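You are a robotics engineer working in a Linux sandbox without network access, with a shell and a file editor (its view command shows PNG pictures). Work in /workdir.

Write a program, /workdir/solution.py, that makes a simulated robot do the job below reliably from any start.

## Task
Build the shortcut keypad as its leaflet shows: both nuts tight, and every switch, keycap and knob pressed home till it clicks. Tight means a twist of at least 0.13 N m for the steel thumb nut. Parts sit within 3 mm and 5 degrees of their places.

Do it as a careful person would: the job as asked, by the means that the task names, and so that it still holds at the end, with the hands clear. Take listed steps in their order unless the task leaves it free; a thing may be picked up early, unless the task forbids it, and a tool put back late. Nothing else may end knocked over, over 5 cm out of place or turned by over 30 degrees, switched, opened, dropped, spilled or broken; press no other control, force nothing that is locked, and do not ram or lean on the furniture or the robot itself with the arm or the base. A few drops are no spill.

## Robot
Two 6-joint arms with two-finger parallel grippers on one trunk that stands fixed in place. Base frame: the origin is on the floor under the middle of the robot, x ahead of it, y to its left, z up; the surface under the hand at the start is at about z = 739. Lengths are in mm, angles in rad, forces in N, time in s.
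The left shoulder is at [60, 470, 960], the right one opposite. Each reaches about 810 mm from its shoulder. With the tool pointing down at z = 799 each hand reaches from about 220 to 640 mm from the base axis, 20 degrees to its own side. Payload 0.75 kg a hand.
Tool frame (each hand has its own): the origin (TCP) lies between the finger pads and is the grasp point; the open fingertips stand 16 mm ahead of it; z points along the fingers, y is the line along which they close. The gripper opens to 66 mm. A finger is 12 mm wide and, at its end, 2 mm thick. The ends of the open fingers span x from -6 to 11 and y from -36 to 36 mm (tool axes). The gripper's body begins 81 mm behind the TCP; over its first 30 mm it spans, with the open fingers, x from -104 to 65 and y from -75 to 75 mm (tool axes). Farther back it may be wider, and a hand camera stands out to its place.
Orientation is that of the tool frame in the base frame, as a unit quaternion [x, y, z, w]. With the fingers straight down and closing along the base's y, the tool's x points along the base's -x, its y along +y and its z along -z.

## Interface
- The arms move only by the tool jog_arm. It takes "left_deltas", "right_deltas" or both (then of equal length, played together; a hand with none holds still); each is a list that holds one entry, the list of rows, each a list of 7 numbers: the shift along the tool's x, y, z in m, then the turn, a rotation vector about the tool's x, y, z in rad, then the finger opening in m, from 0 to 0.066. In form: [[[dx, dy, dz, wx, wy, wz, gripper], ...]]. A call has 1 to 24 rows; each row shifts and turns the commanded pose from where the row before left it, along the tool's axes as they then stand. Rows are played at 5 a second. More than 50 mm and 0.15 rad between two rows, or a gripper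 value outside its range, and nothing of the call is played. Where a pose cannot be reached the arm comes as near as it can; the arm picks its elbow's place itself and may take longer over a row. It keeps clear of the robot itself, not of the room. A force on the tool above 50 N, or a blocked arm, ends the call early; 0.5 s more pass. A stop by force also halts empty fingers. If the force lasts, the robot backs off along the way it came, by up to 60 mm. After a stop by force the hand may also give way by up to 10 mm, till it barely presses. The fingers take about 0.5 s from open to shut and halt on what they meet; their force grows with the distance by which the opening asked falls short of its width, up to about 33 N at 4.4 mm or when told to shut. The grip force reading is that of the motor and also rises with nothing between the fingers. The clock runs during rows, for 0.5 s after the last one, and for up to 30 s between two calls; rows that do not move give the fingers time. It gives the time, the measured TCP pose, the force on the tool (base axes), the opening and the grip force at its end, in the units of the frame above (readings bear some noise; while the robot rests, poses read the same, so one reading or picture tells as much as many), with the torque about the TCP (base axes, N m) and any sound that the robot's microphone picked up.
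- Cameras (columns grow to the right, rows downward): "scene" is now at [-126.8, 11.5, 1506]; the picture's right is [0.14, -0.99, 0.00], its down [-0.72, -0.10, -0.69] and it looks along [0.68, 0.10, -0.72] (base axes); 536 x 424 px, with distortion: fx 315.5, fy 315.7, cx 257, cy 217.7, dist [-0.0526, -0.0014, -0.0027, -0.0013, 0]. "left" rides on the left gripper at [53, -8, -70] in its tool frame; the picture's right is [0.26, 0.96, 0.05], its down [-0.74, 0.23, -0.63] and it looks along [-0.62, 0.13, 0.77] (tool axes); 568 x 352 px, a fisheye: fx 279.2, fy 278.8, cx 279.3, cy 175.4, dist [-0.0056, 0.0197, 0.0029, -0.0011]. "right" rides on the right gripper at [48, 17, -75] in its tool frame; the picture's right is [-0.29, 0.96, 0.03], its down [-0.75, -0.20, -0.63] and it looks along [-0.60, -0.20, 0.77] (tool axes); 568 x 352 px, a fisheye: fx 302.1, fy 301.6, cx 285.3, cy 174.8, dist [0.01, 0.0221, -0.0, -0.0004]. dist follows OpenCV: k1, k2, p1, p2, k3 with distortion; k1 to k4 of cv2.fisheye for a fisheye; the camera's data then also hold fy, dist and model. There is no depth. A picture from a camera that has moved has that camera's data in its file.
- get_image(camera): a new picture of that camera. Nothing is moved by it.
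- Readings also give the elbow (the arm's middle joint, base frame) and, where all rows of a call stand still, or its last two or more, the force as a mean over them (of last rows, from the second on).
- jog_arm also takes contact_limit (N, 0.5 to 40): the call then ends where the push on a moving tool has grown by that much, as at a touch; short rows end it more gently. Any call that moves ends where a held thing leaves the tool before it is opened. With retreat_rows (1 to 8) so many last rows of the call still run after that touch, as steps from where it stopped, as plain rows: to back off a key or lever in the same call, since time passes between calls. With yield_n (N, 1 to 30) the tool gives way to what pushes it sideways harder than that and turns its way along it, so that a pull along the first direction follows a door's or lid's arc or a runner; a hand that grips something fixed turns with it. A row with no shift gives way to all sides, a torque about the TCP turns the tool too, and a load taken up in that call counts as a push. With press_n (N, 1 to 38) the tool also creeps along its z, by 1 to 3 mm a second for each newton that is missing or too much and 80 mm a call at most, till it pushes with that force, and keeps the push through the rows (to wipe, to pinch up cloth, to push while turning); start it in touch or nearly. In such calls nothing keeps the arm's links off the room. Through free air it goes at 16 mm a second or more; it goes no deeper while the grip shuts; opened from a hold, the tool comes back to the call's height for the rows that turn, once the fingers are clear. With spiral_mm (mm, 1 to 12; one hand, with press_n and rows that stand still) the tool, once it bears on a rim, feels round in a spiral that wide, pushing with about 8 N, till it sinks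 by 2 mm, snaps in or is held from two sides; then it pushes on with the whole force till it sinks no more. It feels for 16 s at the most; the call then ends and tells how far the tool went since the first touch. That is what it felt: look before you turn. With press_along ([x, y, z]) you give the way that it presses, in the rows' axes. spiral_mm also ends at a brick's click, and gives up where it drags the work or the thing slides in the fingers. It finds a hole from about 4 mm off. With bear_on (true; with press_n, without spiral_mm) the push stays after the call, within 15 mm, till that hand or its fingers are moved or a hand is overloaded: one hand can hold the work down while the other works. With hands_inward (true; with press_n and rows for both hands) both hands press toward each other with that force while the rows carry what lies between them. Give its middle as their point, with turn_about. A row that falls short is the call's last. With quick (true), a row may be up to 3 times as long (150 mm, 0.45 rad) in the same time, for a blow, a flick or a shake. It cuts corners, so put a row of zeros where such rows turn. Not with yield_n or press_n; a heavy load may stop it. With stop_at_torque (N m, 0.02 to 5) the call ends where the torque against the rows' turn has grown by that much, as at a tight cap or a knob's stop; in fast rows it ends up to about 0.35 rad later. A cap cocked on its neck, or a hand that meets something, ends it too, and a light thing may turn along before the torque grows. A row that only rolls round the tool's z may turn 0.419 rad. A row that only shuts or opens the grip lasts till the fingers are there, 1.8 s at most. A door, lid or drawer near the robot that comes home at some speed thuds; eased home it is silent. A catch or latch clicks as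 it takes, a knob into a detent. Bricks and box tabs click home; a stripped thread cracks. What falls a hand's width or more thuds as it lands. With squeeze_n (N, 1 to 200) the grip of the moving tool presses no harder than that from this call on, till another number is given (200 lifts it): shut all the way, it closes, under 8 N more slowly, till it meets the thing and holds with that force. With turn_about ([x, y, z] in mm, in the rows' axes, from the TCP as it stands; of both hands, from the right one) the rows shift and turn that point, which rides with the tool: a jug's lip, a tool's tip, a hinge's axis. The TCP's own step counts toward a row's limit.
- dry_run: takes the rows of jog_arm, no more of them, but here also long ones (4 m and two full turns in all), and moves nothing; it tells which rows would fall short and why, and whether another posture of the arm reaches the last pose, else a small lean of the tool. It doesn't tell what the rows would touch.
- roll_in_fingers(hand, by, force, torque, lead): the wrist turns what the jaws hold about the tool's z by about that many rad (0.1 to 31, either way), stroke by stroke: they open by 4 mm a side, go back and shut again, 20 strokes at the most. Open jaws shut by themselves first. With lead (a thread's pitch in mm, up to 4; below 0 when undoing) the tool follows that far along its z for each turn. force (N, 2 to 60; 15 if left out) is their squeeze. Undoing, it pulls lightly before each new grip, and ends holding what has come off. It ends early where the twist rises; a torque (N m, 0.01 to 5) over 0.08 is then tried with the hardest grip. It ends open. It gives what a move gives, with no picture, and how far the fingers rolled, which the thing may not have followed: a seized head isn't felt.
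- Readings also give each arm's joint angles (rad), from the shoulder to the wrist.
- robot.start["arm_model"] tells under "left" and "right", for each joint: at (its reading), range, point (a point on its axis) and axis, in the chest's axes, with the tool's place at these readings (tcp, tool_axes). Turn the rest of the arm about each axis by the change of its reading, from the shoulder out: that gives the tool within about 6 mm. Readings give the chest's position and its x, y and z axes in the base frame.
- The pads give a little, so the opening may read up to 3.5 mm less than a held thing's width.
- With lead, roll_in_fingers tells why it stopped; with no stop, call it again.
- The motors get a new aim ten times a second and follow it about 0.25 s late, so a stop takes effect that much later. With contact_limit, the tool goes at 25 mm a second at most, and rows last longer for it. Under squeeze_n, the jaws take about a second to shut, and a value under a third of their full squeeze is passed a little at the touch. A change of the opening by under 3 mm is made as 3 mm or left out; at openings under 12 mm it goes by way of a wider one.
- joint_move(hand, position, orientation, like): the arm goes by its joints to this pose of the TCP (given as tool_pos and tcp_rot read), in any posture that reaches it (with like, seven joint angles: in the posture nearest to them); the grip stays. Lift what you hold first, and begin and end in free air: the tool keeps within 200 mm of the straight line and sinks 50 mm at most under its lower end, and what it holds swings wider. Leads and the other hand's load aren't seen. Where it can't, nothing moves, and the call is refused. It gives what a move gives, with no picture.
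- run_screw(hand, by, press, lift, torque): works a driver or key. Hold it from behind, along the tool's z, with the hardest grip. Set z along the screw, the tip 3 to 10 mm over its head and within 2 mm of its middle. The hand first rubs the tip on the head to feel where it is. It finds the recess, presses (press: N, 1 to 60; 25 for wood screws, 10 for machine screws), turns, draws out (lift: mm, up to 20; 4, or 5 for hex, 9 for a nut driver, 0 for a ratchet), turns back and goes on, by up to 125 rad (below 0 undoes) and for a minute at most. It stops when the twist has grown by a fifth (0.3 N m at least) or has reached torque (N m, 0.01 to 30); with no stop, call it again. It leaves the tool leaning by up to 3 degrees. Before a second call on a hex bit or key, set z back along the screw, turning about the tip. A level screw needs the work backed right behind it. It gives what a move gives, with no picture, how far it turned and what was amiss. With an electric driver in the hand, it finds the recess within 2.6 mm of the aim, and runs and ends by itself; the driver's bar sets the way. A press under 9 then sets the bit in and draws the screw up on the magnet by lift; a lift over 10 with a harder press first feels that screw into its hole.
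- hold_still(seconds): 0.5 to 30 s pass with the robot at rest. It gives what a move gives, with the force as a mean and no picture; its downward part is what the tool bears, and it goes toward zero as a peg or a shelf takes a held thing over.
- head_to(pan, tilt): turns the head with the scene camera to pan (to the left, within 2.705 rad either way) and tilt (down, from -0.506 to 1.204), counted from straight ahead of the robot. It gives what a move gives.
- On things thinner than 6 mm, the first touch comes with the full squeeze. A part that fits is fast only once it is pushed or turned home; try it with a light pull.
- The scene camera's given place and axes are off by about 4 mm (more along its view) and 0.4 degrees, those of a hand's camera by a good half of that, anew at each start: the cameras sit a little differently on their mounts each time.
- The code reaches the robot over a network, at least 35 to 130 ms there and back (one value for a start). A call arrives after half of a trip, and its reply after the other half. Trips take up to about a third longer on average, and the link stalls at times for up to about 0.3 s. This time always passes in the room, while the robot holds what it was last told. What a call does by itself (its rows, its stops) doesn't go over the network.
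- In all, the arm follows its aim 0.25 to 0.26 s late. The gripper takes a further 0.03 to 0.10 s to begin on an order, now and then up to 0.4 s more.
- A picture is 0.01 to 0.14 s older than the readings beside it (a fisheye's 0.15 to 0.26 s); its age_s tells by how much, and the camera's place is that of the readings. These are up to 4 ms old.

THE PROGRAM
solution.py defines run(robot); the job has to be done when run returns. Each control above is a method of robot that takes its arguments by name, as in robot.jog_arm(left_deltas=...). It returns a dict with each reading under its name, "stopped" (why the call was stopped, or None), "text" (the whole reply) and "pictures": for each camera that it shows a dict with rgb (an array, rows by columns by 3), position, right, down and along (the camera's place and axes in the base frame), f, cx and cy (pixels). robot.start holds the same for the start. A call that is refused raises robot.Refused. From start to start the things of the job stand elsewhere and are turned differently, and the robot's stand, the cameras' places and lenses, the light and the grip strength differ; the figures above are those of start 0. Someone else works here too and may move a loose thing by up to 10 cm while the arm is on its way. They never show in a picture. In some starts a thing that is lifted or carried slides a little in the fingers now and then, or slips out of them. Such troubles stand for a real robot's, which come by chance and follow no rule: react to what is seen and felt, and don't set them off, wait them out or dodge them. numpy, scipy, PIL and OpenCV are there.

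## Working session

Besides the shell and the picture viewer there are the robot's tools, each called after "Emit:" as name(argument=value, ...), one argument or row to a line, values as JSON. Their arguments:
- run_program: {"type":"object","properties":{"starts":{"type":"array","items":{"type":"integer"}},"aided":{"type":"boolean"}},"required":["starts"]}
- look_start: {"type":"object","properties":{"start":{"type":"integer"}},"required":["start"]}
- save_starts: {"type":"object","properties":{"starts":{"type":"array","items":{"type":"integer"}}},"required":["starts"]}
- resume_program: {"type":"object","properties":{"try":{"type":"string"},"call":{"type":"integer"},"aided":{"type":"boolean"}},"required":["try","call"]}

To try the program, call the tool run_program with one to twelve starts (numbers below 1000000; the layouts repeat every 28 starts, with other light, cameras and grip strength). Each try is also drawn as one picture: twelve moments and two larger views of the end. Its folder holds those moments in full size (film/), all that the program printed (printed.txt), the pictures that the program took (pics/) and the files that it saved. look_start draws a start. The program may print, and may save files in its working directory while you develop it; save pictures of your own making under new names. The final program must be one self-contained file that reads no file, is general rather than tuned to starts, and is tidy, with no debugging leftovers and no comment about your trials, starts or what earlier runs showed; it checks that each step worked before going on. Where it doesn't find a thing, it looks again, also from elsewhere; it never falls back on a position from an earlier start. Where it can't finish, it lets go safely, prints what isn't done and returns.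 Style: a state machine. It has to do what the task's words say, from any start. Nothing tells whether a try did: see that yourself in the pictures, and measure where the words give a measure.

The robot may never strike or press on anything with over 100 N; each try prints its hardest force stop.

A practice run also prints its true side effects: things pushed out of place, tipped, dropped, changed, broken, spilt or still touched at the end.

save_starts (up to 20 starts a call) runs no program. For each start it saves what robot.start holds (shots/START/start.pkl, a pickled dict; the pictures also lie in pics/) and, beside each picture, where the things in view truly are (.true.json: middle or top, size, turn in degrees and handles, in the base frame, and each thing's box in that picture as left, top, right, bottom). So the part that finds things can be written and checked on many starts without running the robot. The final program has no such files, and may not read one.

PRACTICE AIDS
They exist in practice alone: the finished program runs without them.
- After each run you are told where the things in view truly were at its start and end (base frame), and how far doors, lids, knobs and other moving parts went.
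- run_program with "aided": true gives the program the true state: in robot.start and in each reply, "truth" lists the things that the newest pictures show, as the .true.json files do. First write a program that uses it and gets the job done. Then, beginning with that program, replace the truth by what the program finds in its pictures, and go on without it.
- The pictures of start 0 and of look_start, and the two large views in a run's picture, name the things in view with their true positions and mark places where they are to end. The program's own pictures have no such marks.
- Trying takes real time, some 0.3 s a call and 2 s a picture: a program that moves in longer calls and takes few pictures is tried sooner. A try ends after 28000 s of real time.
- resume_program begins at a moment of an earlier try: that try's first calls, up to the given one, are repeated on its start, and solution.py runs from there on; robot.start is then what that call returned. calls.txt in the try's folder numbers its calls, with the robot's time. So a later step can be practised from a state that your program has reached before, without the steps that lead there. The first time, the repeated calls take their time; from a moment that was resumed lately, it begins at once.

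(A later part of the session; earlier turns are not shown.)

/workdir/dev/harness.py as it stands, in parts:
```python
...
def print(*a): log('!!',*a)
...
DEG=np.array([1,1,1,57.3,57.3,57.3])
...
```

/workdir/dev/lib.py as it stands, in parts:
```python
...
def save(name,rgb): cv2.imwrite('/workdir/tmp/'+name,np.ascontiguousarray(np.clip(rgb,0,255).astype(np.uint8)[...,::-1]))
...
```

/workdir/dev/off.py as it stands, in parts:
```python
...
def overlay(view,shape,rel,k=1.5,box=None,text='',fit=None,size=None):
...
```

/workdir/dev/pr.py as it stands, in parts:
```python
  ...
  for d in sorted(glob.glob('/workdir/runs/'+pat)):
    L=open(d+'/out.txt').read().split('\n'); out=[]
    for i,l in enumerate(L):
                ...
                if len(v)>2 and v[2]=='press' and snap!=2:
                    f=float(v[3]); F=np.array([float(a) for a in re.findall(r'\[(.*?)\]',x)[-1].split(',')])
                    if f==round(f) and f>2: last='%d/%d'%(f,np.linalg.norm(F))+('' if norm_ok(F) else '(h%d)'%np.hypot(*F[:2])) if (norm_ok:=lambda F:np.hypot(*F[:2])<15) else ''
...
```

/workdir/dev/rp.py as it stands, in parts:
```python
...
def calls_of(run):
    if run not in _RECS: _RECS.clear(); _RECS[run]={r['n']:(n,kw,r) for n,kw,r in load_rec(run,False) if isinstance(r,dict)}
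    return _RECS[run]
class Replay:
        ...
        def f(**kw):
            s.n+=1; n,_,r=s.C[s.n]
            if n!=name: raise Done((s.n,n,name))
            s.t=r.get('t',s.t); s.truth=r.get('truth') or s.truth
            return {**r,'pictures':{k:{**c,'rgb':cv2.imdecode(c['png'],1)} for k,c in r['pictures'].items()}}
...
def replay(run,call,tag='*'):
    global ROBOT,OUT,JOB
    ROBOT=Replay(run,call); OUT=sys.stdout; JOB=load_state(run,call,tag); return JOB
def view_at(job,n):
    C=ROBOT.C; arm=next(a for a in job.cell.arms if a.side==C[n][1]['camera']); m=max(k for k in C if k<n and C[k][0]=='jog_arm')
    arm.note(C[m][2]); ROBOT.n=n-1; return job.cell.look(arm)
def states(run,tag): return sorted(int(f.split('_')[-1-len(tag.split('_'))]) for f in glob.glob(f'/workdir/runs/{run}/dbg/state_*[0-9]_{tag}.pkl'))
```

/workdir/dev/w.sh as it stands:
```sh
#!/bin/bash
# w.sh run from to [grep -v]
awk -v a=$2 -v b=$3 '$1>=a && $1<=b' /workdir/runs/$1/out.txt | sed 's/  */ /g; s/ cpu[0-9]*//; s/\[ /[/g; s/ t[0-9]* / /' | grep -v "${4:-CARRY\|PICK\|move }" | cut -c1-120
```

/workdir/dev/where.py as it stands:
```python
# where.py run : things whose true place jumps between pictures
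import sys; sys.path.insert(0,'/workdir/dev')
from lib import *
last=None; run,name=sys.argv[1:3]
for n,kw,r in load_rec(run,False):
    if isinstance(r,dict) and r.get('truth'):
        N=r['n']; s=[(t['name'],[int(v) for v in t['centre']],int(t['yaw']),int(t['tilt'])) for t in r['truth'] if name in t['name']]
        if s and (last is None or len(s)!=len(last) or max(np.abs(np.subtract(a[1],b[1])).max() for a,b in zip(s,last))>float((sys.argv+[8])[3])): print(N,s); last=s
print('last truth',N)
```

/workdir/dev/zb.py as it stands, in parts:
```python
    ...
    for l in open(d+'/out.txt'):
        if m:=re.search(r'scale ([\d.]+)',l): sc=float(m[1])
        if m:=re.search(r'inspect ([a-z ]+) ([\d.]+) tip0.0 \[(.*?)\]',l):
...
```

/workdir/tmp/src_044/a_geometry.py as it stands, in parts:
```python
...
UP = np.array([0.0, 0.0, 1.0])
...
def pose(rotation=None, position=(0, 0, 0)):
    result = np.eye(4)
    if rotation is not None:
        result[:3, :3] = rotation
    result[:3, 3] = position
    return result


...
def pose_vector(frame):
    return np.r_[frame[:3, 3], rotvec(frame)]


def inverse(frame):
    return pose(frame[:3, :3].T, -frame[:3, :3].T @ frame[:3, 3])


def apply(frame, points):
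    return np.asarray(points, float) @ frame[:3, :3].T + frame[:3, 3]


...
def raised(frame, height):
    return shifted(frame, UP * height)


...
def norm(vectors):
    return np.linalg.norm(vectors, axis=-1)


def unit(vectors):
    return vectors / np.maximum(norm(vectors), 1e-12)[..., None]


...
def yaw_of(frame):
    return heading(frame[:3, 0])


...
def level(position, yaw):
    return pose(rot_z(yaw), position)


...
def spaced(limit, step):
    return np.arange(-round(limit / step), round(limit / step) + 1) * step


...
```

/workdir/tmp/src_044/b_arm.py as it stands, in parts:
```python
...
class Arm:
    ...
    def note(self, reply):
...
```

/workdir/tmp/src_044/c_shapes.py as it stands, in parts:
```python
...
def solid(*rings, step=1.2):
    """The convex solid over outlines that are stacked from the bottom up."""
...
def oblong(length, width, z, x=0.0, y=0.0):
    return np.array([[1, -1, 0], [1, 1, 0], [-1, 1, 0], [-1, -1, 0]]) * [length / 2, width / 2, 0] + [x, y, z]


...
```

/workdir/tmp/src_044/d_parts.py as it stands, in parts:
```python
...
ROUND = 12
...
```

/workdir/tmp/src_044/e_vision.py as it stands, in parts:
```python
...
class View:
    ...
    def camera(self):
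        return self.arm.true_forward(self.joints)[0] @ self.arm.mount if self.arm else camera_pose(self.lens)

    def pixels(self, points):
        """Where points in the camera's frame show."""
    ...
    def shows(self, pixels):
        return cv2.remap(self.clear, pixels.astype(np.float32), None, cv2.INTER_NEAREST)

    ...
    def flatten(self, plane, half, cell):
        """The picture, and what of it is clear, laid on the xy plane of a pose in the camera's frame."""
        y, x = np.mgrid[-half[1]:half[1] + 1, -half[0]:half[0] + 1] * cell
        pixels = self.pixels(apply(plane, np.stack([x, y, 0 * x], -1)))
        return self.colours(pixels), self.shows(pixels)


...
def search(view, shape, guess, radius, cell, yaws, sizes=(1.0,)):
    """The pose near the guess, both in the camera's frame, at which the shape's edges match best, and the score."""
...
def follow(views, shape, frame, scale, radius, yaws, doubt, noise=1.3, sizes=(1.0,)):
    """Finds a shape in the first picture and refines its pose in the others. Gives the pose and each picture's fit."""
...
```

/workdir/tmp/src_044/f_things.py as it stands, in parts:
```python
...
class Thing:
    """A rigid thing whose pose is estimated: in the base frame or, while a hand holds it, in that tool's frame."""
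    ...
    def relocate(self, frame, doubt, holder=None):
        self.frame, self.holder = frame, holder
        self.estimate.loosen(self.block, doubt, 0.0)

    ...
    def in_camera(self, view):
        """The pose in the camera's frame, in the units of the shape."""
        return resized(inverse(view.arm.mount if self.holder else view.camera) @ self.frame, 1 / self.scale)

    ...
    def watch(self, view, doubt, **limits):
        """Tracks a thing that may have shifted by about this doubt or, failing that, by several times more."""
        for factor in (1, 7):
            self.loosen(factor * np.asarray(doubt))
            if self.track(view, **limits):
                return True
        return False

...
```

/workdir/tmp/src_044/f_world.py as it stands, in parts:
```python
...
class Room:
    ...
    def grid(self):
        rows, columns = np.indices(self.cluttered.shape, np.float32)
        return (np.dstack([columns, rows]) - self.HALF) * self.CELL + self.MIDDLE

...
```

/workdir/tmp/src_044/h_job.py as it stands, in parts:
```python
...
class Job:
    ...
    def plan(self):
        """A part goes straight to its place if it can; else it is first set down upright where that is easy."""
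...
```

View /workdir/tmp/m.png

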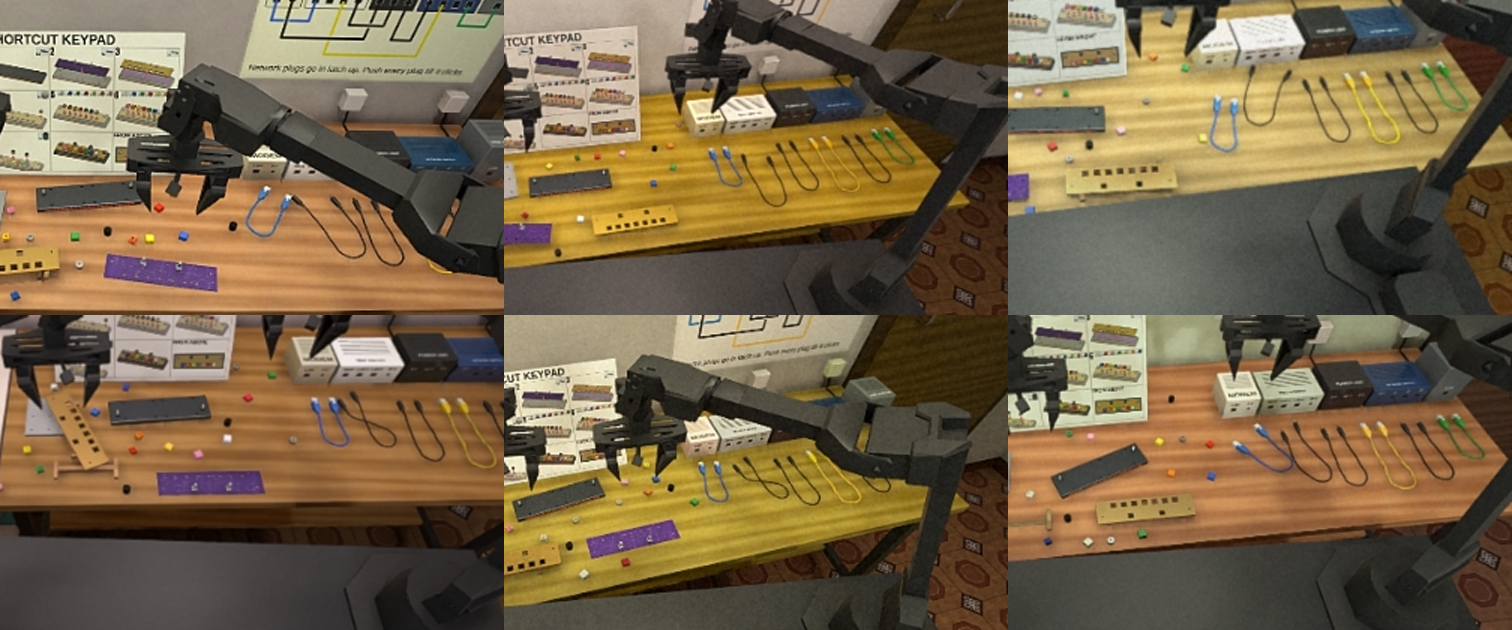

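```bash
cd /workdir && cat >> dev/rp.py <<'EOF'
def survey_views(run,k=0):
    a=states(run,'SURVEY')[k]; b=min(n for n in states(run,'CHOOSE') if n>a); j=replay(run,b,'CHOOSE'); C=ROBOT.C
    V=[]
    for n in range(a+1,b+1):
        if C[n][0]=='get_image': V.append(view_at(j,n)); V[-1].n=n
    return j,V
EOF
cat > tmp/t.py <<'EOF'
exec(open('/workdir/dev/rp.py').read())
ims=[]
for run in ('044_start28','044_start40','044_start35'):
    j,V=survey_views(run); room=j.room; L=room.leaflet; w=room.leaflet_width
    F=level(np.r_[L[:2,3],room.bench],yaw_of(L))
    builtins.print(run,F[:3,3].round(),round(yaw_of(L),3),round(w))
    shape=solid(oblong(90,130,0,w/2+125+45,65-30),oblong(90,130,60,w/2+125+45,65-30),step=5)
    def shown(v): return v.shows(v.pixels(apply(inverse(v.camera)@F,shape.points))[None]).mean()/norm(v.camera[:3,3]-apply(F,shape.points.mean(0)))
    for v in sorted(V,key=shown)[:-4:-1]: ims.append(overlay(v,shape,inverse(v.camera)@F,box=1.5,size=330,text=str(v.n)))
save('m.png',grid(ims,3))
EOF
python3 tmp/t.py
```

```text
044_start28 [653. 128. 739.] -1.449 447
044_start40 [586.  41. 731.] -1.518 438
044_start35 [578.  45. 739.] -1.533 392
```

View /workdir/tmp/m.png

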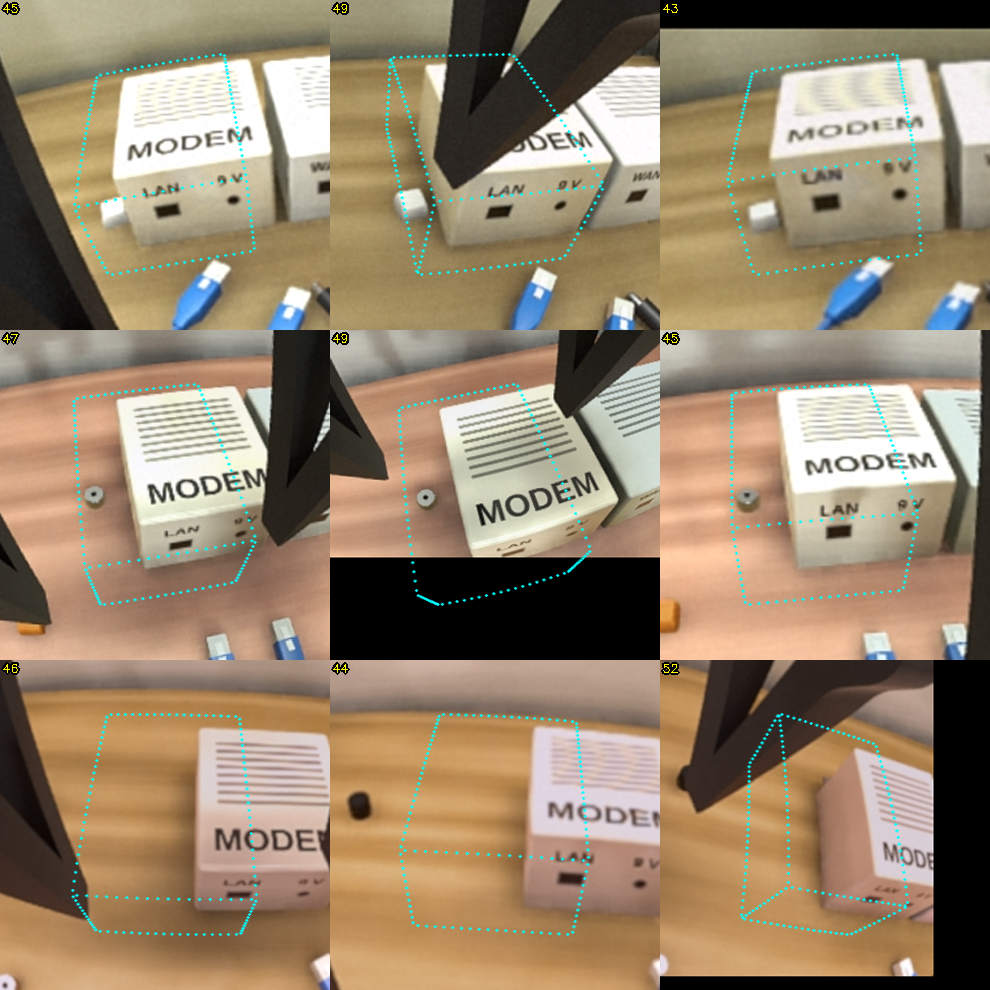

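```bash
cd /workdir && cat > tmp/t.py <<'EOF'
exec(open('/workdir/dev/rp.py').read())
D={}
for d in sorted(glob.glob('/workdir/runs/044*'))+['043_start34','043_start41','042_start29','042_start31','042_start32','042_start37']:
    run=d.split('/')[-1]
    j,V=survey_views(run); room=j.room; L=room.leaflet; w=room.leaflet_width
    F=level(np.r_[L[:2,3],room.bench],yaw_of(L)); G=F@pose(position=[415,45,0])
    shape=solid(oblong(90,100,0),oblong(90,100,60),step=5)
    def shown(v): return v.shows(v.pixels(apply(inverse(v.camera)@G,1.3*shape.points))[None]).mean()**4/norm(v.camera[:3,3]-G[:3,3])
    vs=sorted(V,key=shown)[:-7:-1]; res=[]
    for a,b,c in itertools.product((84,88,92),(95,105,115),(52,56,60)):
        shape=solid(oblong(a,b,0),oblong(a,b,c),step=5)
        fr,fits=follow(vs,shape,G,1.0,50,spaced(0.06,0.03),[10,10,2,0.003,0.003,0.03],2.0)
        res.append((np.mean([f.support for f in fits]),(a,b,c),(pose_vector(inverse(F)@fr@pose(position=[-a/2,-b/2,0]))*DEG)[[0,1,2,5]].round(1),np.round([f.support for f in fits],2)))
    builtins.print(run,round(w),'%.3f'%j.cell.estimate.scale,F[:2,3].round(),*max(res,key=lambda r:r[0])[1:])
EOF
python3 tmp/t.py
```

```text
044_start28 447 0.960 [653. 128.] (88, 105, 56) [366.1 -15.    4.6  -0.1] [0.82 0.66 0.65 0.76 0.62 0.66]
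044_start30 429 0.962 [668.  30.] (88, 105, 60) [376.3  -0.8  -4.1   0.8] [0.84 0.26 0.82 0.81 0.65 0.67]
044_start33 396 0.984 [591.  83.] (88, 105, 60) [371.1 -20.1   1.6  -0.2] [0.69 0.67 0.7  0.5  0.83 0.78]
044_start35 392 0.924 [578.  45.] (88, 105, 56) [385.4 -14.1   2.5  -0.8] [0.75 0.8  0.78 0.66 0.64 0.47]
044_start36 453 0.996 [582. 114.] (84, 95, 60) [370.7  -9.7   2.8   0.1] [0.67 0.63 0.63 0.88 0.56 0.6 ]
044_start38 392 0.981 [568. 121.] (88, 105, 60) [377.5  -6.1  -4.4  -0. ] [0.71 0.84 0.65 0.77 0.58 0.75]
044_start39 421 0.989 [652. -69.] (92, 95, 60) [367.9 -10.1   3.5  -0.2] [0.65 0.71 0.71 0.67 0.82 0.58]
044_start40 438 0.926 [586.  41.] (88, 105, 60) [376.8 -10.8  -0.2   0.2] [0.73 0.76 0.69 0.54 0.64 0.53]
043_start34 420 0.976 [584. -22.] (84, 95, 60) [371.5 -20.2   0.8  -0.1] [0.6  0.65 0.62 0.64 0.59 0.74]
043_start41 444 0.994 [575.  -4.] (88, 105, 60) [376.2   0.6   2.7  -0.1] [0.78 0.84 0.69 0.88 0.73 0.63]
042_start29 442 0.984 [601.   3.] (84, 95, 56) [366.1 -16.9   9.5   0. ] [0.61 0.68 0.71 0.89 0.71 0.7 ]
042_start31 400 0.941 [597. 109.] (88, 105, 60) [370.4 -18.7  -1.6   0. ] [0.81 0.74 0.56 0.81 0.7  0.69]
042_start32 459 0.982 [569. -95.] (88, 105, 60) [367.7  -2.6   1.7  -0.2] [0.73 0.78 0.5  0.75 0.84 0.64]
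042_start37 450 0.932 [574.  87.] (84, 105, 60) [372.2  -9.4   1.1  -0.1] [0.63 0.58 0.69 0.73 0.52 0.8 ]
```

```bash
cd /workdir && dev/w.sh 044_start40 710 925 xx | grep -v "FIND\|PICK\|ROOM" | head; python3 dev/where.py 044_start40 'orange key switch' | tail -3; python3 - <<'EOF'
exec(open('/workdir/dev/rp.py').read())
run='044_start40'; C=calls_of(run)
p=[t for k in C for t in C[k][2].get('truth') or [] if 'orange key switch' in t['name']]; builtins.print(p[:1])
p=np.array(p[0]['centre']); ims=[]
for k in (0,2,3):
  j,V=survey_views(run,k); builtins.print(apply(inverse(j.room.leaflet),p),j.room.leaflet_width/2)
  for v in sorted(V,key=lambda v:norm(v.camera[:3,3]-p)+1000*(1-v.shows(v.pixels(apply(inverse(v.camera),p))[None,None])[0,0].astype(int)))[:4]:
    q=apply(inverse(v.camera),p); z=unit(q); up=v.camera[:3,:3].T@UP; x=unit(np.cross(z,up))
    im,_=v.flatten(pose(np.stack([x,np.cross(z,x),z],1),q),(100,100),0.6); im=np.ascontiguousarray(im.clip(0,255).astype(np.uint8)); cv2.putText(im,str(v.n),(2,12),0,0.45,(255,255,0)); ims.append(im)
save('m.png',grid(ims,6))
EOF
```

```text
711 CHECK switch 1
711 sits [-0.3 -0.1 15.1 1.3 0.9 -91.3] | green key 405 71 z16 yaw-89 tilt0
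711 SURVEY switch 2
766 parts 14 of 46 missing ['switch 2'] worst 0.89 scale 0.926
766 SURVEY switch 2
819 parts 14 of 55 missing ['switch 2'] worst 0.89 scale 0.926
819 SURVEY switch 2
871 parts 14 of 66 missing ['switch 2'] worst 0.68 scale 0.926
871 SURVEY switch 2
923 parts 14 of 68 missing ['switch 4'] worst 0.88 scale 0.926
6 [('orange key switch', [588, 263, 739], 14, 0)]
last truth 1437
[{'name': 'orange key switch', 'centre': [588.0, 263.0, 739.0], 'size': [14.0, 14.0, 17.0], 'yaw': 14.0, 'tilt': 0, 'foot_top_z': [731.0, 748.0]}]
[-221.19    7.42  -11.75] 219.1250576701001
[-221.19    7.42  -11.75] 219.1250576701001
[-221.19    7.42  -11.75] 219.1250576701001
```

View /workdir/tmp/m.png

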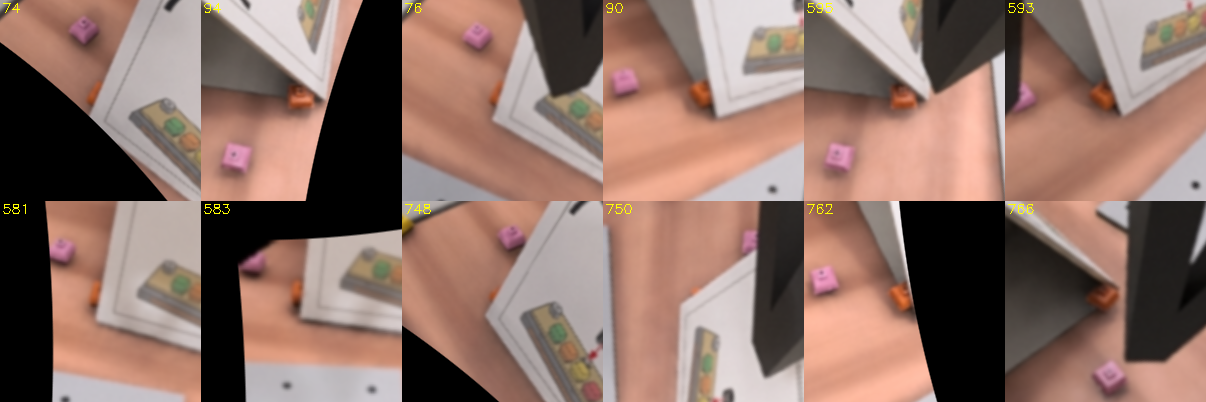

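```bash
cd /workdir && dev/w.sh 044_start35 935 1045 xx | grep -v "FIND\|PICK\|ROOM\|press\|CARRY" | head -60; python3 dev/where.py 044_start35 'pink key switch' | tail -8;  python3 dev/where.py 044_start35 'green key switch' | tail -8;  dev/w.sh 044_start35 1135 1165 xx | grep -v "FIND\|PICK\|ROOM\|CARRY"; python3 dev/where.py 044_start35 'white key switch' | tail -12
```

```text
938 inspect switch 0.88 tip0.0 [550.8 46. -0.9] col4 0.07
938 PLAN left direct lean 0.40 at [550. 49. 764.] hind 0.57
952 unsettled [-1.71 0.58 -4.46 0.01]
952 !! switch 4: the hand does not get down to it
952 RECOVER switch 4
959 fit keypad s0.63 v0.93 m2.7 [-2.2 -0.7 0.4 -0. 0.1 -0.1]
964 inspect switch 0.88 tip0.0 [551.1 45.5 -0.9] col4 0.07
964 PLAN left direct lean -0.60 at [539. 43. 760.] hind 0.00
971 fit part s0.62 v1.00 m3.0 [-0.7 1. -0. -0.1 -0. 0.1]
979 unsettled [-0.78 0.56 1.55 0.01]
980 gap 13.2
985 at [2. -1.6 48.2 0.3 0.2 0.2] | green key 401 -18 z45 yaw-74 tilt1
987 at [0.3 1. 32.2 0.2 0. -0.2] | green key 399 -20 z30 yaw-74 tilt1
987 SEAT switch 4
989 at [0.4 -2.3 20.6 -1.1 0.4 -0.2] | green key 402 -19 z20 yaw-74 tilt1
992 at [-0.6 0.2 18.3 -0.2 1. -0. ] | green key 400 -20 z19 yaw-74 tilt1
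992 PRESS switch 4
999 CHECK switch 4
1004 fit keypad s0.54 v0.56 m6.0 [-3.8 -2.7 -1.7 -0.2 0.3 -0.8]
1004 fit keypad s0.63 v0.91 m3.6 [-2.1 -0.1 1.2 0. -0. -0.1]
1004 sits [0.1 -0.2 18.7 0. -0.8 -0.1] | green key 395 -15 z17 yaw-75 tilt0
1004 PUSH_HOME switch 4
1014 >> heard: snap
1020 inspect switch 0.74 tip0.0 [253.5 309.2 3. ] col5 0.38
1020 PLAN left direct lean -0.30 at [261. 306. 765.] hind 0.04
1028 gap 3.9
1028 !! switch 5: the fingers missed it
1028 RECOVER switch 5
1035 fit keypad s0.54 v0.93 m3.9 [-3.3 -1.5 0.3 -0. 0.1 0.1]
1040 inspect switch 0.80 tip1.8 [251.1 295.4 -1.8] col5 0.13
1040 !! switch 5: no hand gets at it
1040 RECOVER switch 5
0 [('pink key switch', [250, 313, 746], -23, 0)]
1030 [('pink key switch', [247, 299, 745], -17, 99)]
last truth 1715
982 [('green key switch', [476, 17, 810], 139, 59)]
983 [('green key switch', [403, -19, 813], -74, 1)]
984 [('green key switch', [401, -18, 791], -74, 1)]
986 [('green key switch', [399, -20, 777], -74, 1)]
988 [('green key switch', [402, -19, 767], -74, 1)]
1119 [('green key switch', [393, -13, 763], -75, 0)]
1152 [('green key switch', [385, -1, 762], -77, 0)]
last truth 1715
1137 gap 12.0
1141 fit part s0.41 v0.68 m1.7 [-0.6 -0.3 3.9 0. -1.5 0.2]
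1141 fit keypad s0.60 v0.65 m7.7 [-5.1 -2.7 -0.3 -0.1 0.3 -0.4]
1141 at [-6.2 -2.6 46.8 0.1 -1.4 0.5] | white key 411 -79 z42 yaw-164 tilt4
1143 at [-2.9 -0. 33.3 -0.6 -0.2 1.1] | white key 408 -76 z29 yaw-164 tilt5
1143 SEAT switch 7
1145 at [0.3 -2.8 23.3 -2.6 -1.2 -0. ] | white key 409 -72 z20 yaw-166 tilt5
1148 fit part s0.48 v0.65 m0.8 [0.2 0. -0.4 -0.6 0.4 0.1]
1148 at [0.4 0.2 20.4 -1.9 -0.7 0.3] | white key 406 -73 z18 yaw-166 tilt7
1148 PRESS switch 7
1149 press 8 [1.1 0.5 20.3 -1.5 -0.9 0.3] [-0.9, 0.3, 10.6]
1150 press 14 [2.1 0.8 20.4 -1.2 -1. 0.1] [12.3, -17.4, 13.9]
1151 press 20 [5.9 2.3 19.7 -0.6 -2. 0.2] [5.9, -9.0, 20.8]
1152 press 26 [10.9 4.8 19. 0.1 -3. 0. ] [18.2, -25.8, 25.8]
1153 press 1.0 [12. 5.6 18.8 0.3 -3.3 0.1] [-2.9, 4.1, 6.0]
1155 CHECK switch 7
1160 fit keypad s0.26 v0.36 m6.1 [-2.1 -4.6 -1.5 -0.2 0.2 -0.6]
1160 fit keypad s0.56 v0.33 m3.0 [-10.5 -3.8 -0.1 0. 0. -1.2]
1160 fit part s0.38 v1.00 m3.0 [-5.6 1.1 1.7 -0.8 -2.3 0. ]
1160 fit part s0.33 v1.00 m1.3 [2.2 2.3 -4.3 0.2 -0.4 -0.2]
1160 sits [0. 0. 17.8 0. 0. 0. ] | red key s 394 -43 z16 yaw13 tilt0
1160 !! switch 7: it does not sit at its place
1160 RECOVER switch 7
0 [('white key switch', [376, 138, 746], 66, 0)]
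1138 [('white key switch', [375, 137, 772], 67, 4)]
1139 [('white key switch', [410, -69, 809], -171, 4)]
1140 [('white key switch', [411, -79, 789], -164, 4)]
1142 [('white key switch', [408, -76, 776], -164, 5)]
1144 [('white key switch', [409, -72, 767], -166, 5)]
1152 [('white key switch', [400, -65, 765], -167, 10)]
1154 [('white key switch', [425, -88, 769], -149, 92)]
1703 [('white key switch', [421, -79, 769], -152, 92)]
1709 [('white key switch', [412, -86, 768], -156, 92)]
last truth 1715
```

```bash
cd /workdir && cat > dev/gp.py <<'EOF'
exec(open('/workdir/dev/rp.py').read())
import re
for pat in sys.argv[1:]:
  for d in sorted(glob.glob('/workdir/runs/'+pat)):
    run=d.split('/')[-1]; L=open(d+'/out.txt').read().split('\n'); C=calls_of(run)
    T={t['name']:t for k in C for t in C[k][2].get('truth') or []}
    s=C[0][2]['truth'][0]['size'][0]/236; est=re.findall(r'scale ([\d.]+)','\n'.join(L)); o=[]
    j=replay(run,states(run,'CHOOSE')[-1],'CHOOSE')
    for i,l in enumerate(L):
        if re.search('PICK switch \d',l):
            g=next((x.split()[-1] for x in L[i:] if ' gap ' in x or '!!' in x),''); z=next(re.search(r'\[(.*?)\]',x).group(1).split()[2] for x in L[i::-1] if 'inspect' in x)
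            lean=re.search(r'lean (\S+)',L[i-1]).group(1)
            if g[0].isdigit(): o.append('%.1f(%s,%.1f)'%(7.8+(15.65-(float(g)+1.0)/s)/0.577,z,float(lean)))
    builtins.print(run[2:],'%.3f'%s,est[:2],'%.3f'%j.cell.estimate.scale,' '.join(o))
EOF
python3 dev/gp.py '04[34]*'
```

```text
3_start28 0.958 ['0.960'] 0.960 8.1(0.8,0.4)
3_start30 0.962 ['0.960'] 0.960 8.1(1.2,0.1)
3_start33 0.983 ['0.983', '0.983'] 0.983 10.2(2.,-0.0) 10.6(2.6,0.0) 7.9(2.2,-0.2) 10.6(1.,-0.2) 10.2(2.,-0.3) 9.2(2.1,0.1) 7.9(1.7,0.5) 7.9(1.2,0.5) 10.2(0.7,0.1) 10.2(3.,-0.0)
3_start34 0.975 ['0.976', '0.975'] 0.976 10.0(2.8,0.0) 10.0(1.7,0.2) 10.6(2.3,-0.1) 10.6(2.3,0.0) 10.6(2.7,-0.1) 10.6(3.,0.2) 10.0(0.3,0.3) 8.8(0.6,0.1) 10.9(0.6,-0.1) 10.0(1.7,-0.0)
3_start38 0.983 ['0.981', '0.981'] 0.981 10.4(1.9,-0.0) 9.2(1.1,0.0) 10.4(2.2,0.0) 9.7(-0.3,0.0) 10.4(1.2,0.1) 8.5(6.9,0.7) 10.4(6.4,-0.2) 9.2(0.1,-0.3) 7.9(2.2,-0.5) 10.9(2.9,-0.1)
3_start41 0.992 ['0.994', '0.993'] 0.993 10.1(1.1,0.0) 10.6(1.5,0.0) 10.1(1.3,-0.0) 8.4(5.8,0.0) 10.6(1.5,0.0) 10.1(0.1,-0.0) 10.6(0.9,0.1) 10.1(2.,0.2) 25.7(3.6,-0.2) 10.6(2.2,-0.4)
4_start28 0.958 ['0.960', '0.960'] 0.961 10.5(1.1,0.4) 9.9(0.6,0.0) 8.9(0.3,0.0) 8.1(0.4,-0.0) 9.9(0.1,0.1) 8.1(-0.,0.2) 9.9(0.5,-0.3) 10.5(2.8,-0.3)
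4_start30 0.962 ['0.962', '0.962'] 0.962 10.2(1.1,0.0) 8.1(6.8,0.0) 8.1(1.,-0.5) 8.1(1.7,0.4) 10.6(-0.3,-0.3) 10.2(0.6,-0.4) 8.1(0.1,-0.5) 10.2(4.2,0.2) 8.1(0.2,0.3) 10.2(-1.1,-0.5)
4_start33 0.983 ['0.984'] 0.984 
4_start35 0.924 ['0.924', '0.924'] 0.924 10.0(-1.1,-0.0) 10.5(6.4,0.1) 10.5(-0.1,-0.1) 8.3(-0.9,-0.6) 25.7(3.,-0.3) 9.4(-0.3,0.4) 10.5(0.1,-0.4)
4_start36 0.996 ['0.996', '0.996'] 0.996 10.2(-0.1,-0.0) 10.2(1.4,0.0) 9.0(1.4,0.0) 10.2(0.7,0.1) 8.3(0.7,0.0) 8.3(0.7,-0.1) 8.3(1.9,0.4) 10.6(4.4,0.2)
4_start38 0.983 ['0.981', '0.981'] 0.982 
4_start39 0.987 ['0.989'] 0.988 10.9(3.4,0.2)
4_start40 0.928 ['0.926', '0.926'] 0.926 8.2(0.6,-0.5) 8.2(1.1,-0.5) 10.3(0.8,-0.1) 10.3(0.9,0.1) 10.6(5.8,0.2) 10.3(1.7,0.3) 10.3(0.6,-0.4)/workdir/dev/gp.py:10: SyntaxWarning: invalid escape sequence '\d'
  if re.search('PICK switch \d',l):
```

```bash
cd /workdir && cat > dev/zb2.py <<'EOF'
exec(open('/workdir/dev/rp.py').read())
import re
RES={}
variants=[(1.2,1.0,1),(3,1.0,1),(2,0.5,1),(1.2,0.3,1),(2,0.3,3),(3,0.5,3)]
src=open('/workdir/src/f_things.py').read()
for d in sorted(glob.glob('/workdir/runs/044*')):
    run=d.split('/')[-1]; L=open(d+'/out.txt').read().split('\n'); C=calls_of(run)
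    for i,l in enumerate(L):
        if ' PLAN ' in l and 'direct' in l and 'board' not in L[i+1] and 'plate' not in L[i+1]:
            k=next((k for k in range(i,len(L)) if ' SEAT ' in L[k] or '!!' in L[k]),None)
            if k is None or '!!' in L[k]: continue
            n0=int(l.split()[0]); ng=int(next(x for x in L[i:] if ' gap ' in x).split()[0]); ns=int(L[k].split()[0])
            js=replay(run,ns,'SEAT'); js.arm.note(C[ns+1][2]); T=inverse(js.keypad.pose)@js.arm.tool; row=[]
            for sz,sh,bl in variants:
                j=replay(run,n0,'PLAN'); m=j.sighting.matches[j.step.kind]; j.plan(); th=j.thing
                z=th.frame[2,3]-j.room.bench; t=[t for t in C[n0][2]['truth'] if norm(np.array(t['centre'][:2])-th.frame[:2,3])<14]
                tile=6*(z>5.5); th.relocate(raised(th.frame,(z-tile)*(sh-1)),[1.5,1.5,sz,.003,.003,0.05*(j.step.kind.symmetry!=ROUND)+0.001])
                for n in range(n0+1,ng):
                    if C[n][0]=='get_image':
                        v=view_at(j,n)
                        if bl>1:
                            eye=inverse(th.in_camera(v))[:3,3]; th.MODEL_ERROR=Thing.MODEL_ERROR; 
                            sp=j.cell.estimate.spread
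                            j.cell.estimate.spread=lambda J,sp=sp,eye=eye:sp(J)+block_diag(np.outer(eye,eye)*(bl*bl-1)*(0.5*norm(eye)/290/10)**2,np.zeros((3,3)))
                        th.watch(v,[0.3,0.3,0.2,0,0,0],support=0.4,in_view=0.2)
                        j.cell.estimate.__dict__.pop('spread',None)
                j.arm.note(C[ng-1][2] if C[ng-1][0]=='jog_arm' else C[ng-2][2])
                row.append((T@inverse(j.arm.tool)@th.pose)[2,3]/j.keypad.scale)
            RES.setdefault(j.step.kind.name,[]).append([z-tile,(T@js.thing.frame)[2,3]/j.keypad.scale]+row)
for k,v in RES.items(): v=np.array(v); builtins.print(k,len(v),'\n mean',v.mean(0),'\n sd',v.std(0),'\n max',(v-v.mean(0)).max(0),'\n min',(v-v.mean(0)).min(0))
EOF
python3 dev/zb2.py
```

```text
492 t0    fit part s0.50 v1.00 m1.1 [ 0.2 -0.1 -1.1  0.  -0.  -0. ]
492 t0    fit part s0.50 v1.00 m1.3 [ 0.3 -0.1 -1.5  0.  -0.  -0. ]
492 t0    fit part s0.50 v1.00 m1.2 [ 0.5 -0.1 -1.9  0.  -0.  -0. ]
492 t0    fit part s0.50 v1.00 m1.2 [ 0.5 -0.1 -1.9  0.  -0.  -0. ]
833 t0    fit part s0.47 v1.00 m0.5 [-1.   0.4  2.4 -0.   0.  -0. ]
835 t0    fit part s0.47 v1.00 m0.3 [-0.4  0.1  0.9  0.   0.  -0. ]
833 t0    fit part s0.48 v1.00 m0.5 [-1.1  0.4  2.6 -0.   0.  -0. ]
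835 t0    fit part s0.47 v1.00 m0.2 [-0.2 -0.   0.4  0.   0.  -0. ]
833 t0    fit part s0.49 v1.00 m0.7 [-1.5  0.6  2.9 -0.  -0.  -0. ]
835 t0    fit part s0.47 v1.00 m0.3 [-0.1 -0.1  0.3  0.   0.  -0. ]
833 t0    fit part s0.50 v1.00 m0.7 [-1.4  0.6  2.6 -0.   0.  -0. ]
835 t0    fit part s0.47 v1.00 m0.3 [-0.2 -0.   0.5  0.   0.  -0. ]
833 t0    fit part s0.48 v1.00 m0.5 [-1.7  0.7  3.2 -0.  -0.  -0. ]
835 t0    fit part s0.48 v1.00 m0.4 [-0.4  0.   1.   0.   0.  -0. ]
833 t0    fit part s0.49 v1.00 m0.5 [-1.7  0.7  3.6 -0.  -0.  -0. ]
835 t0    fit part s0.48 v1.00 m0.4 [-0.4  0.   1.1  0.   0.  -0. ]
1226 t0    fit part s0.49 v1.00 m0.2 [-0.1  0.   0.  -0.  -0.  -0. ]
1226 t0    fit part s0.49 v1.00 m0.2 [ 0.   0.  -0.1 -0.  -0.  -0. ]
1226 t0    fit part s0.50 v1.00 m0.1 [ 0.   0.  -0.1 -0.  -0.  -0. ]
1226 t0    fit part s0.49 v1.00 m0.2 [-0.1 -0.   0.2 -0.  -0.   0. ]
1226 t0    fit part s0.49 v1.00 m0.1 [-0.2 -0.   0.4 -0.  -0.  -0. ]
1226 t0    fit part s0.49 v1.00 m0.1 [-0.1 -0.   0.2 -0.  -0.  -0. ]
881 t0    fit part s0.50 v1.00 m0.5 [-0.5  0.2  0.6  0.  -0.   1.2]
883 t0    fit part s0.48 v1.00 m0.9 [ 0.1  0.3 -0.7  0.  -0.   0.5]
881 t0    fit part s0.50 v1.00 m0.5 [-0.5  0.2  0.6  0.  -0.   1.3]
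883 t0    fit part s0.47 v1.00 m0.8 [ 0.1  0.3 -0.8  0.  -0.   0.5]
883 t0    fit part s0.47 v1.00 m0.9 [ 0.   0.2 -0.5  0.  -0.   0.6]
881 t0    fit part s0.50 v1.00 m0.5 [-0.5  0.2  1.1  0.  -0.   1.2]
883 t0    fit part s0.47 v1.00 m0.8 [-0.1  0.2 -0.2  0.  -0.   0.5]
883 t0    fit part s0.47 v1.00 m0.8 [-0.1  0.2 -0.2  0.  -0.   0.5]
883 t0    fit part s0.47 v1.00 m0.8 [-0.   0.2 -0.3  0.  -0.   0.6]
223 t0    fit part s0.50 v1.00 m0.9 [-0.7  0.2  1.3 -0.   0.  -0. ]
223 t0    fit part s0.49 v1.00 m0.9 [-0.2  0.3  0.3 -0.   0.  -0. ]
223 t0    fit part s0.49 v1.00 m0.9 [-0.5  0.2  0.8 -0.   0.  -0. ]
223 t0    fit part s0.50 v1.00 m1.0 [-0.2  0.3  0.5 -0.   0.  -0. ]
223 t0    fit part s0.50 v1.00 m1.0 [-0.4  0.3  0.9 -0.   0.  -0. ]
223 t0    fit part s0.49 v1.00 m0.9 [-0.7  0.2  1.1 -0.   0.  -0. ]
699 t0    fit part s0.70 v1.00 m3.7 [ 0.9  0.4  1.5 -0.   0.   0. ]
699 t0    fit part s0.70 v1.00 m3.5 [ 0.9  0.4  1.5 -0.   0.   0. ]
699 t0    fit part s0.69 v1.00 m3.5 [ 1.   0.4  1.3 -0.   0.   0. ]
699 t0    fit part s0.70 v1.00 m3.6 [ 1.1  0.4  1.  -0.   0.   0. ]
699 t0    fit part s0.70 v1.00 m3.5 [ 1.1  0.4  1.1 -0.   0.   0. ]
699 t0    fit part s0.70 v1.00 m3.5 [ 1.   0.4  1.3 -0.   0.   0. ]
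768 t0    fit part s0.69 v1.00 m2.5 [ 0.8 -0.5  0.5 -0.   0.  -0. ]
971 t0    fit part s0.62 v1.00 m3.0 [-0.7  1.  -0.  -0.1 -0.   0.1]
971 t0    fit part s0.63 v1.00 m3.7 [-1.   1.3 -1.8 -0.   0.  -0. ]
971 t0    fit part s0.62 v1.00 m3.0 [-0.6  1.   0.4 -0.1 -0.   0.1]
971 t0    fit part s0.62 v1.00 m3.0 [-0.6  1.  -0.2 -0.1 -0.   0.1]
971 t0    fit part s0.64 v1.00 m3.0 [-0.6  1.2 -0.8 -0.1 -0.   0. ]
971 t0    fit part s0.62 v1.00 m3.0 [-0.6  1.1 -0.5 -0.1 -0.   0.1]
498 t0    fit part s0.45 v1.00 m0.1 [-0.1 -0.   0.2  0.  -0.  -0. ]
498 t0    fit part s0.44 v1.00 m0.1 [-0. -0.  0.  0. -0. -0.]
498 t0    fit part s0.45 v1.00 m0.2 [-0.   0.  -0.1  0.  -0.  -0. ]
498 t0    fit part s0.45 v1.00 m0.3 [ 0.1  0.  -0.4  0.   0.  -0. ]
498 t0    fit part s0.45 v1.00 m0.3 [ 0.2  0.1 -0.7  0.   0.  -0. ]
498 t0    fit part s0.44 v1.00 m0.2 [ 0.2  0.1 -0.7  0.  -0.  -0. ]
1041 t0    fit part s0.50 v1.00 m1.1 [-0.5 -0.   0.1 -0.   0.  -0.2]
1041 t0    fit part s0.49 v1.00 m1.2 [-0.5 -0.  -0.1 -0.   0.  -0.3]
1041 t0    fit part s0.49 v1.00 m1.1 [-0.7 -0.1  0.4 -0.   0.  -0.3]
1041 t0    fit part s0.50 v1.00 m1.0 [-0.9 -0.1  0.6 -0.   0.  -0.3]
1041 t0    fit part s0.50 v1.00 m1.0 [-0.7 -0.1  0.3 -0.   0.  -0.3]
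1184 t0    fit part s0.50 v1.00 m0.8 [-0.4  0.1  0.8 -0.  -0.   0.1]
1186 t0    fit part s0.43 v1.00 m0.5 [-0.2  0.   0.5 -0.1 -0.   0.1]
1184 t0    fit part s0.50 v1.00 m0.9 [-0.6  0.1  1.2 -0.  -0.   0.1]
1186 t0    fit part s0.43 v1.00 m0.4 [-0.2  0.   0.3 -0.  -0.   0.1]
1186 t0    fit part s0.44 v1.00 m0.5 [ 0.1 -0.1 -0.3 -0.  -0.   0.1]
1184 t0    fit part s0.50 v1.00 m0.8 [-0.4  0.1  0.7 -0.  -0.   0.1]
1186 t0    fit part s0.43 v1.00 m0.5 [-0.3  0.   0.5 -0.1 -0.   0.1]
1186 t0    fit part s0.43 v1.00 m0.3 [-0.3 -0.   0.6 -0.  -0.   0.1]
1186 t0    fit part s0.42 v1.00 m0.3 [-0.3 -0.   0.7 -0.  -0.   0.1]
1215 t0    fit part s0.47 v1.00 m1.2 [ 0.7 -0.2 -0.6  0.  -0.  -0. ]
1215 t0    fit part s0.47 v1.00 m1.2 [ 0.7 -0.2 -0.5  0.  -0.  -0. ]
1215 t0    fit part s0.47 v1.00 m1.2 [ 0.7 -0.2 -0.6  0.  -0.  -0. ]
1215 t0    fit part s0.47 v1.00 m1.1 [ 0.7 -0.2 -0.6  0.  -0.   0. ]
1215 t0    fit part s0.47 v1.00 m1.0 [ 0.8 -0.2 -0.7  0.  -0.  -0. ]
1215 t0    fit part s0.47 v1.00 m1.0 [ 0.6 -0.2 -0.4  0.  -0.  -0. ]
1241 t0    fit part s0.49 v1.00 m0.5 [-0.   0.2  0.5  0.  -0.  -0.1]
1243 t0    fit part s0.45 v1.00 m0.8 [-0.4 -0.1  0.8  0.   0.   0. ]
1241 t0    fit part s0.50 v1.00 m0.5 [ 0.   0.1  0.4  0.  -0.  -0.1]
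1243 t0    fit part s0.45 v1.00 m0.7 [-0.3 -0.1  0.6  0.   0.   0. ]
1241 t0    fit part s0.49 v1.00 m0.4 [ 0.1  0.1  0.   0.  -0.  -0.1]
1243 t0    fit part s0.45 v1.00 m0.7 [-0.2 -0.1  0.5  0.   0.   0. ]
1241 t0    fit part s0.49 v1.00 m0.5 [ 0.3  0.  -0.4  0.  -0.  -0.1]
1243 t0    fit part s0.44 v1.00 m0.6 [-0.2 -0.2  0.3  0.   0.   0. ]
1241 t0    fit part s0.50 v1.00 m0.4 [ 0.3  0.  -0.4  0.  -0.  -0. ]
1243 t0    fit part s0.45 v1.00 m0.6 [-0.1 -0.2  0.1  0.   0.   0. ]
1241 t0    fit part s0.50 v1.00 m0.4 [ 0.1  0.1  0.2  0.  -0.  -0.1]
1243 t0    fit part s0.45 v1.00 m0.6 [-0.3 -0.1  0.5  0.   0.   0. ]
1314 t0    fit part s0.38 v1.00 m1.0 [ 0.1  0.3  0.3  0.   0.  -0. ]
1314 t0    fit part s0.40 v1.00 m0.7 [ 1.1  0.6 -1.6 -0.   0.  -0. ]
1314 t0    fit part s0.39 v1.00 m0.9 [ 0.1  0.3  0.2  0.   0.  -0. ]
1314 t0    fit part s0.40 v1.00 m0.5 [ 0.8  0.5 -1.   0.   0.   0. ]
1314 t0    fit part s0.39 v1.00 m0.9 [ 0.1  0.3  0.2  0.   0.  -0. ]
1314 t0    fit part s0.40 v1.00 m0.5 [ 0.8  0.5 -1.2  0.   0.  -0. ]
1314 t0    fit part s0.39 v1.00 m0.9 [-0.   0.3  0.5  0.   0.  -0. ]
1314 t0    fit part s0.40 v1.00 m0.5 [ 0.8  0.5 -1.   0.   0.   0. ]
1314 t0    fit part s0.38 v1.00 m1.0 [ 0.5  0.4 -0.6  0.   0.  -0. ]
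1314 t0    fit part s0.40 v1.00 m0.5 [ 1.1  0.6 -1.8 -0.   0.  -0. ]
1314 t0    fit part s0.40 v1.00 m0.8 [ 0.   0.3  0.2  0.   0.  -0. ]
1314 t0    fit part s0.40 v1.00 m0.4 [ 1.   0.6 -1.8  0.   0.  -0. ]
1356 t0    fit part s0.43 v1.00 m1.3 [-0.6  0.1  1.9  0.  -0.  -0. ]
1356 t0    fit part s0.44 v1.00 m1.1 [-0.6  0.1  2.   0.  -0.  -0. ]
1356 t0    fit part s0.44 v1.00 m1.1 [-0.5  0.1  1.7  0.  -0.  -0. ]
1356 t0    fit part s0.44 v1.00 m1.0 [-0.3 -0.   1.2  0.  -0.  -0. ]
1356 t0    fit part s0.44 v1.00 m0.8 [-0.3 -0.   1.1  0.  -0.  -0. ]
1356 t0    fit part s0.44 v1.00 m0.9 [-0.5  0.1  1.6  0.  -0.  -0. ]
405 t0    fit part s0.48 v1.00 m1.3 [ 0.6  0.1 -0.  -0.   0.   0. ]
405 t0    fit part s0.48 v1.00 m1.0 [ 0.7  0.1 -0.4 -0.   0.   0. ]
405 t0    fit part s0.48 v1.00 m1.1 [ 0.8  0.1 -0.6 -0.   0.   0. ]
405 t0    fit part s0.48 v1.00 m1.2 [ 0.8  0.1 -0.6 -0.   0.   0. ]
405 t0    fit part s0.48 v1.00 m1.2 [ 0.7  0.1 -0.3 -0.   0.   0. ]
405 t0    fit part s0.48 v1.00 m1.2 [ 0.7  0.1 -0.3 -0.   0.   0. ]
544 t0    fit part s0.50 v1.00 m0.9 [ 0.1  0.2  0.3 -0.   0.   0. ]
614 t0    fit part s0.49 v1.00 m0.5 [ 0.8  0.2 -1.3  0.   0.   0. ]
614 t0    fit part s0.48 v1.00 m0.8 [ 1.2  0.2 -2.   0.   0.   0. ]
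614 t0    fit part s0.48 v1.00 m0.8 [ 1.1  0.1 -1.8 -0.   0.   0. ]
614 t0    fit part s0.49 v1.00 m0.8 [ 1.2  0.2 -2.   0.   0.   0. ]
614 t0    fit part s0.48 v1.00 m0.5 [ 1.3  0.2 -2.   0.   0.   0. ]
614 t0    fit part s0.47 v1.00 m0.3 [ 0.7  0.1 -1.1 -0.   0.   0. ]
934 t0    fit part s0.50 v1.00 m0.5 [-0.2  0.1  0.6  0.   0.   0.1]
934 t0    fit part s0.49 v1.00 m0.5 [-0.1  0.1 -0.2 -0.   0.   0. ]
934 t0    fit part s0.50 v1.00 m0.5 [-0.2  0.1  0.3 -0.   0.   0. ]
934 t0    fit part s0.50 v1.00 m0.6 [-0.4  0.   1.   0.   0.   0.1]
934 t0    fit part s0.49 v1.00 m0.5 [-0.5 -0.1  1.9 -0.   0.   0. ]
934 t0    fit part s0.49 v1.00 m0.4 [-0.1  0.1  0.3  0.   0.  -0. ]
1150 t0    fit part s0.48 v1.00 m0.6 [ 0.6 -0.3  0.9  0.  -0.  -1. ]
1150 t0    fit part s0.48 v1.00 m0.6 [ 0.6 -0.4  0.9 -0.  -0.  -1. ]
1150 t0    fit part s0.49 v1.00 m0.7 [ 0.6 -0.3  2.1  0.  -0.  -1.1]
1150 t0    fit part s0.48 v1.00 m0.7 [ 0.6 -0.3  2.1  0.  -0.  -1.2]
1150 t0    fit part s0.48 v1.00 m0.6 [ 0.7 -0.4  3.2  0.  -0.  -0.9]
1150 t0    fit part s0.48 v1.00 m0.5 [ 0.7 -0.4  2.6  0.  -0.  -0.9]
1384 t0    fit part s0.47 v1.00 m1.0 [ 0.1 -0.2  0.7  0.   0.  -0. ]
1384 t0    fit part s0.47 v1.00 m0.9 [ 0.2 -0.2  0.4  0.   0.  -0. ]
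1384 t0    fit part s0.47 v1.00 m0.9 [ 0.4 -0.1 -0.   0.   0.  -0. ]
1384 t0    fit part s0.47 v1.00 m0.8 [ 0.6 -0.1 -0.5  0.   0.  -0. ]
1384 t0    fit part s0.47 v1.00 m0.7 [ 1.1  0.1 -1.6  0.   0.  -0. ]
1384 t0    fit part s0.47 v1.00 m0.7 [ 1.1  0.1 -1.7  0.   0.  -0. ]
thumb nut 22 
 mean [-1.82 28.99 28.77 29.1  29.17 29.24 29.56 29.54] 
 sd [0.88 0.89 1.08 1.23 1.11 0.95 1.06 1.27] 
 max [1.63 1.61 2.   2.44 2.21 1.9  2.52 3.07] 
 min [-1.6  -1.1  -1.57 -1.86 -1.82 -1.7  -1.79 -1.94]
switch 34 
 mean [ 0.74 21.88 21.87 21.48 21.64 21.68 21.6  21.59] 
 sd [1.07 1.15 1.15 1.8  1.39 1.08 0.94 1.07] 
 max [3.71 2.27 2.79 2.58 2.46 1.91 1.77 2.19] 
 min [-1.88 -3.   -3.54 -5.27 -4.77 -3.73 -2.78 -3.28]
keycap 31 
 mean [-0.76 34.79 34.46 34.55 34.53 34.56 34.59 34.52] 
 sd [1.75 1.   0.97 1.01 0.97 0.85 0.71 0.8 ] 
 max [2.64 3.21 2.6  3.48 3.14 2.28 1.42 1.63] 
 min [-4.69 -2.66 -2.35 -1.92 -1.93 -2.07 -1.64 -1.5 ]
knob 10 
 mean [-1.42 37.94 37.83 38.07 37.99 38.12 38.42 38.5 ] 
 sd [1.11 0.63 0.56 0.5  0.45 0.38 0.39 0.44] 
 max [2.59 1.26 0.96 0.78 0.73 0.46 0.56 0.65] 
 min [-1.38 -0.91 -0.83 -0.71 -0.5  -0.61 -0.71 -0.87]
```

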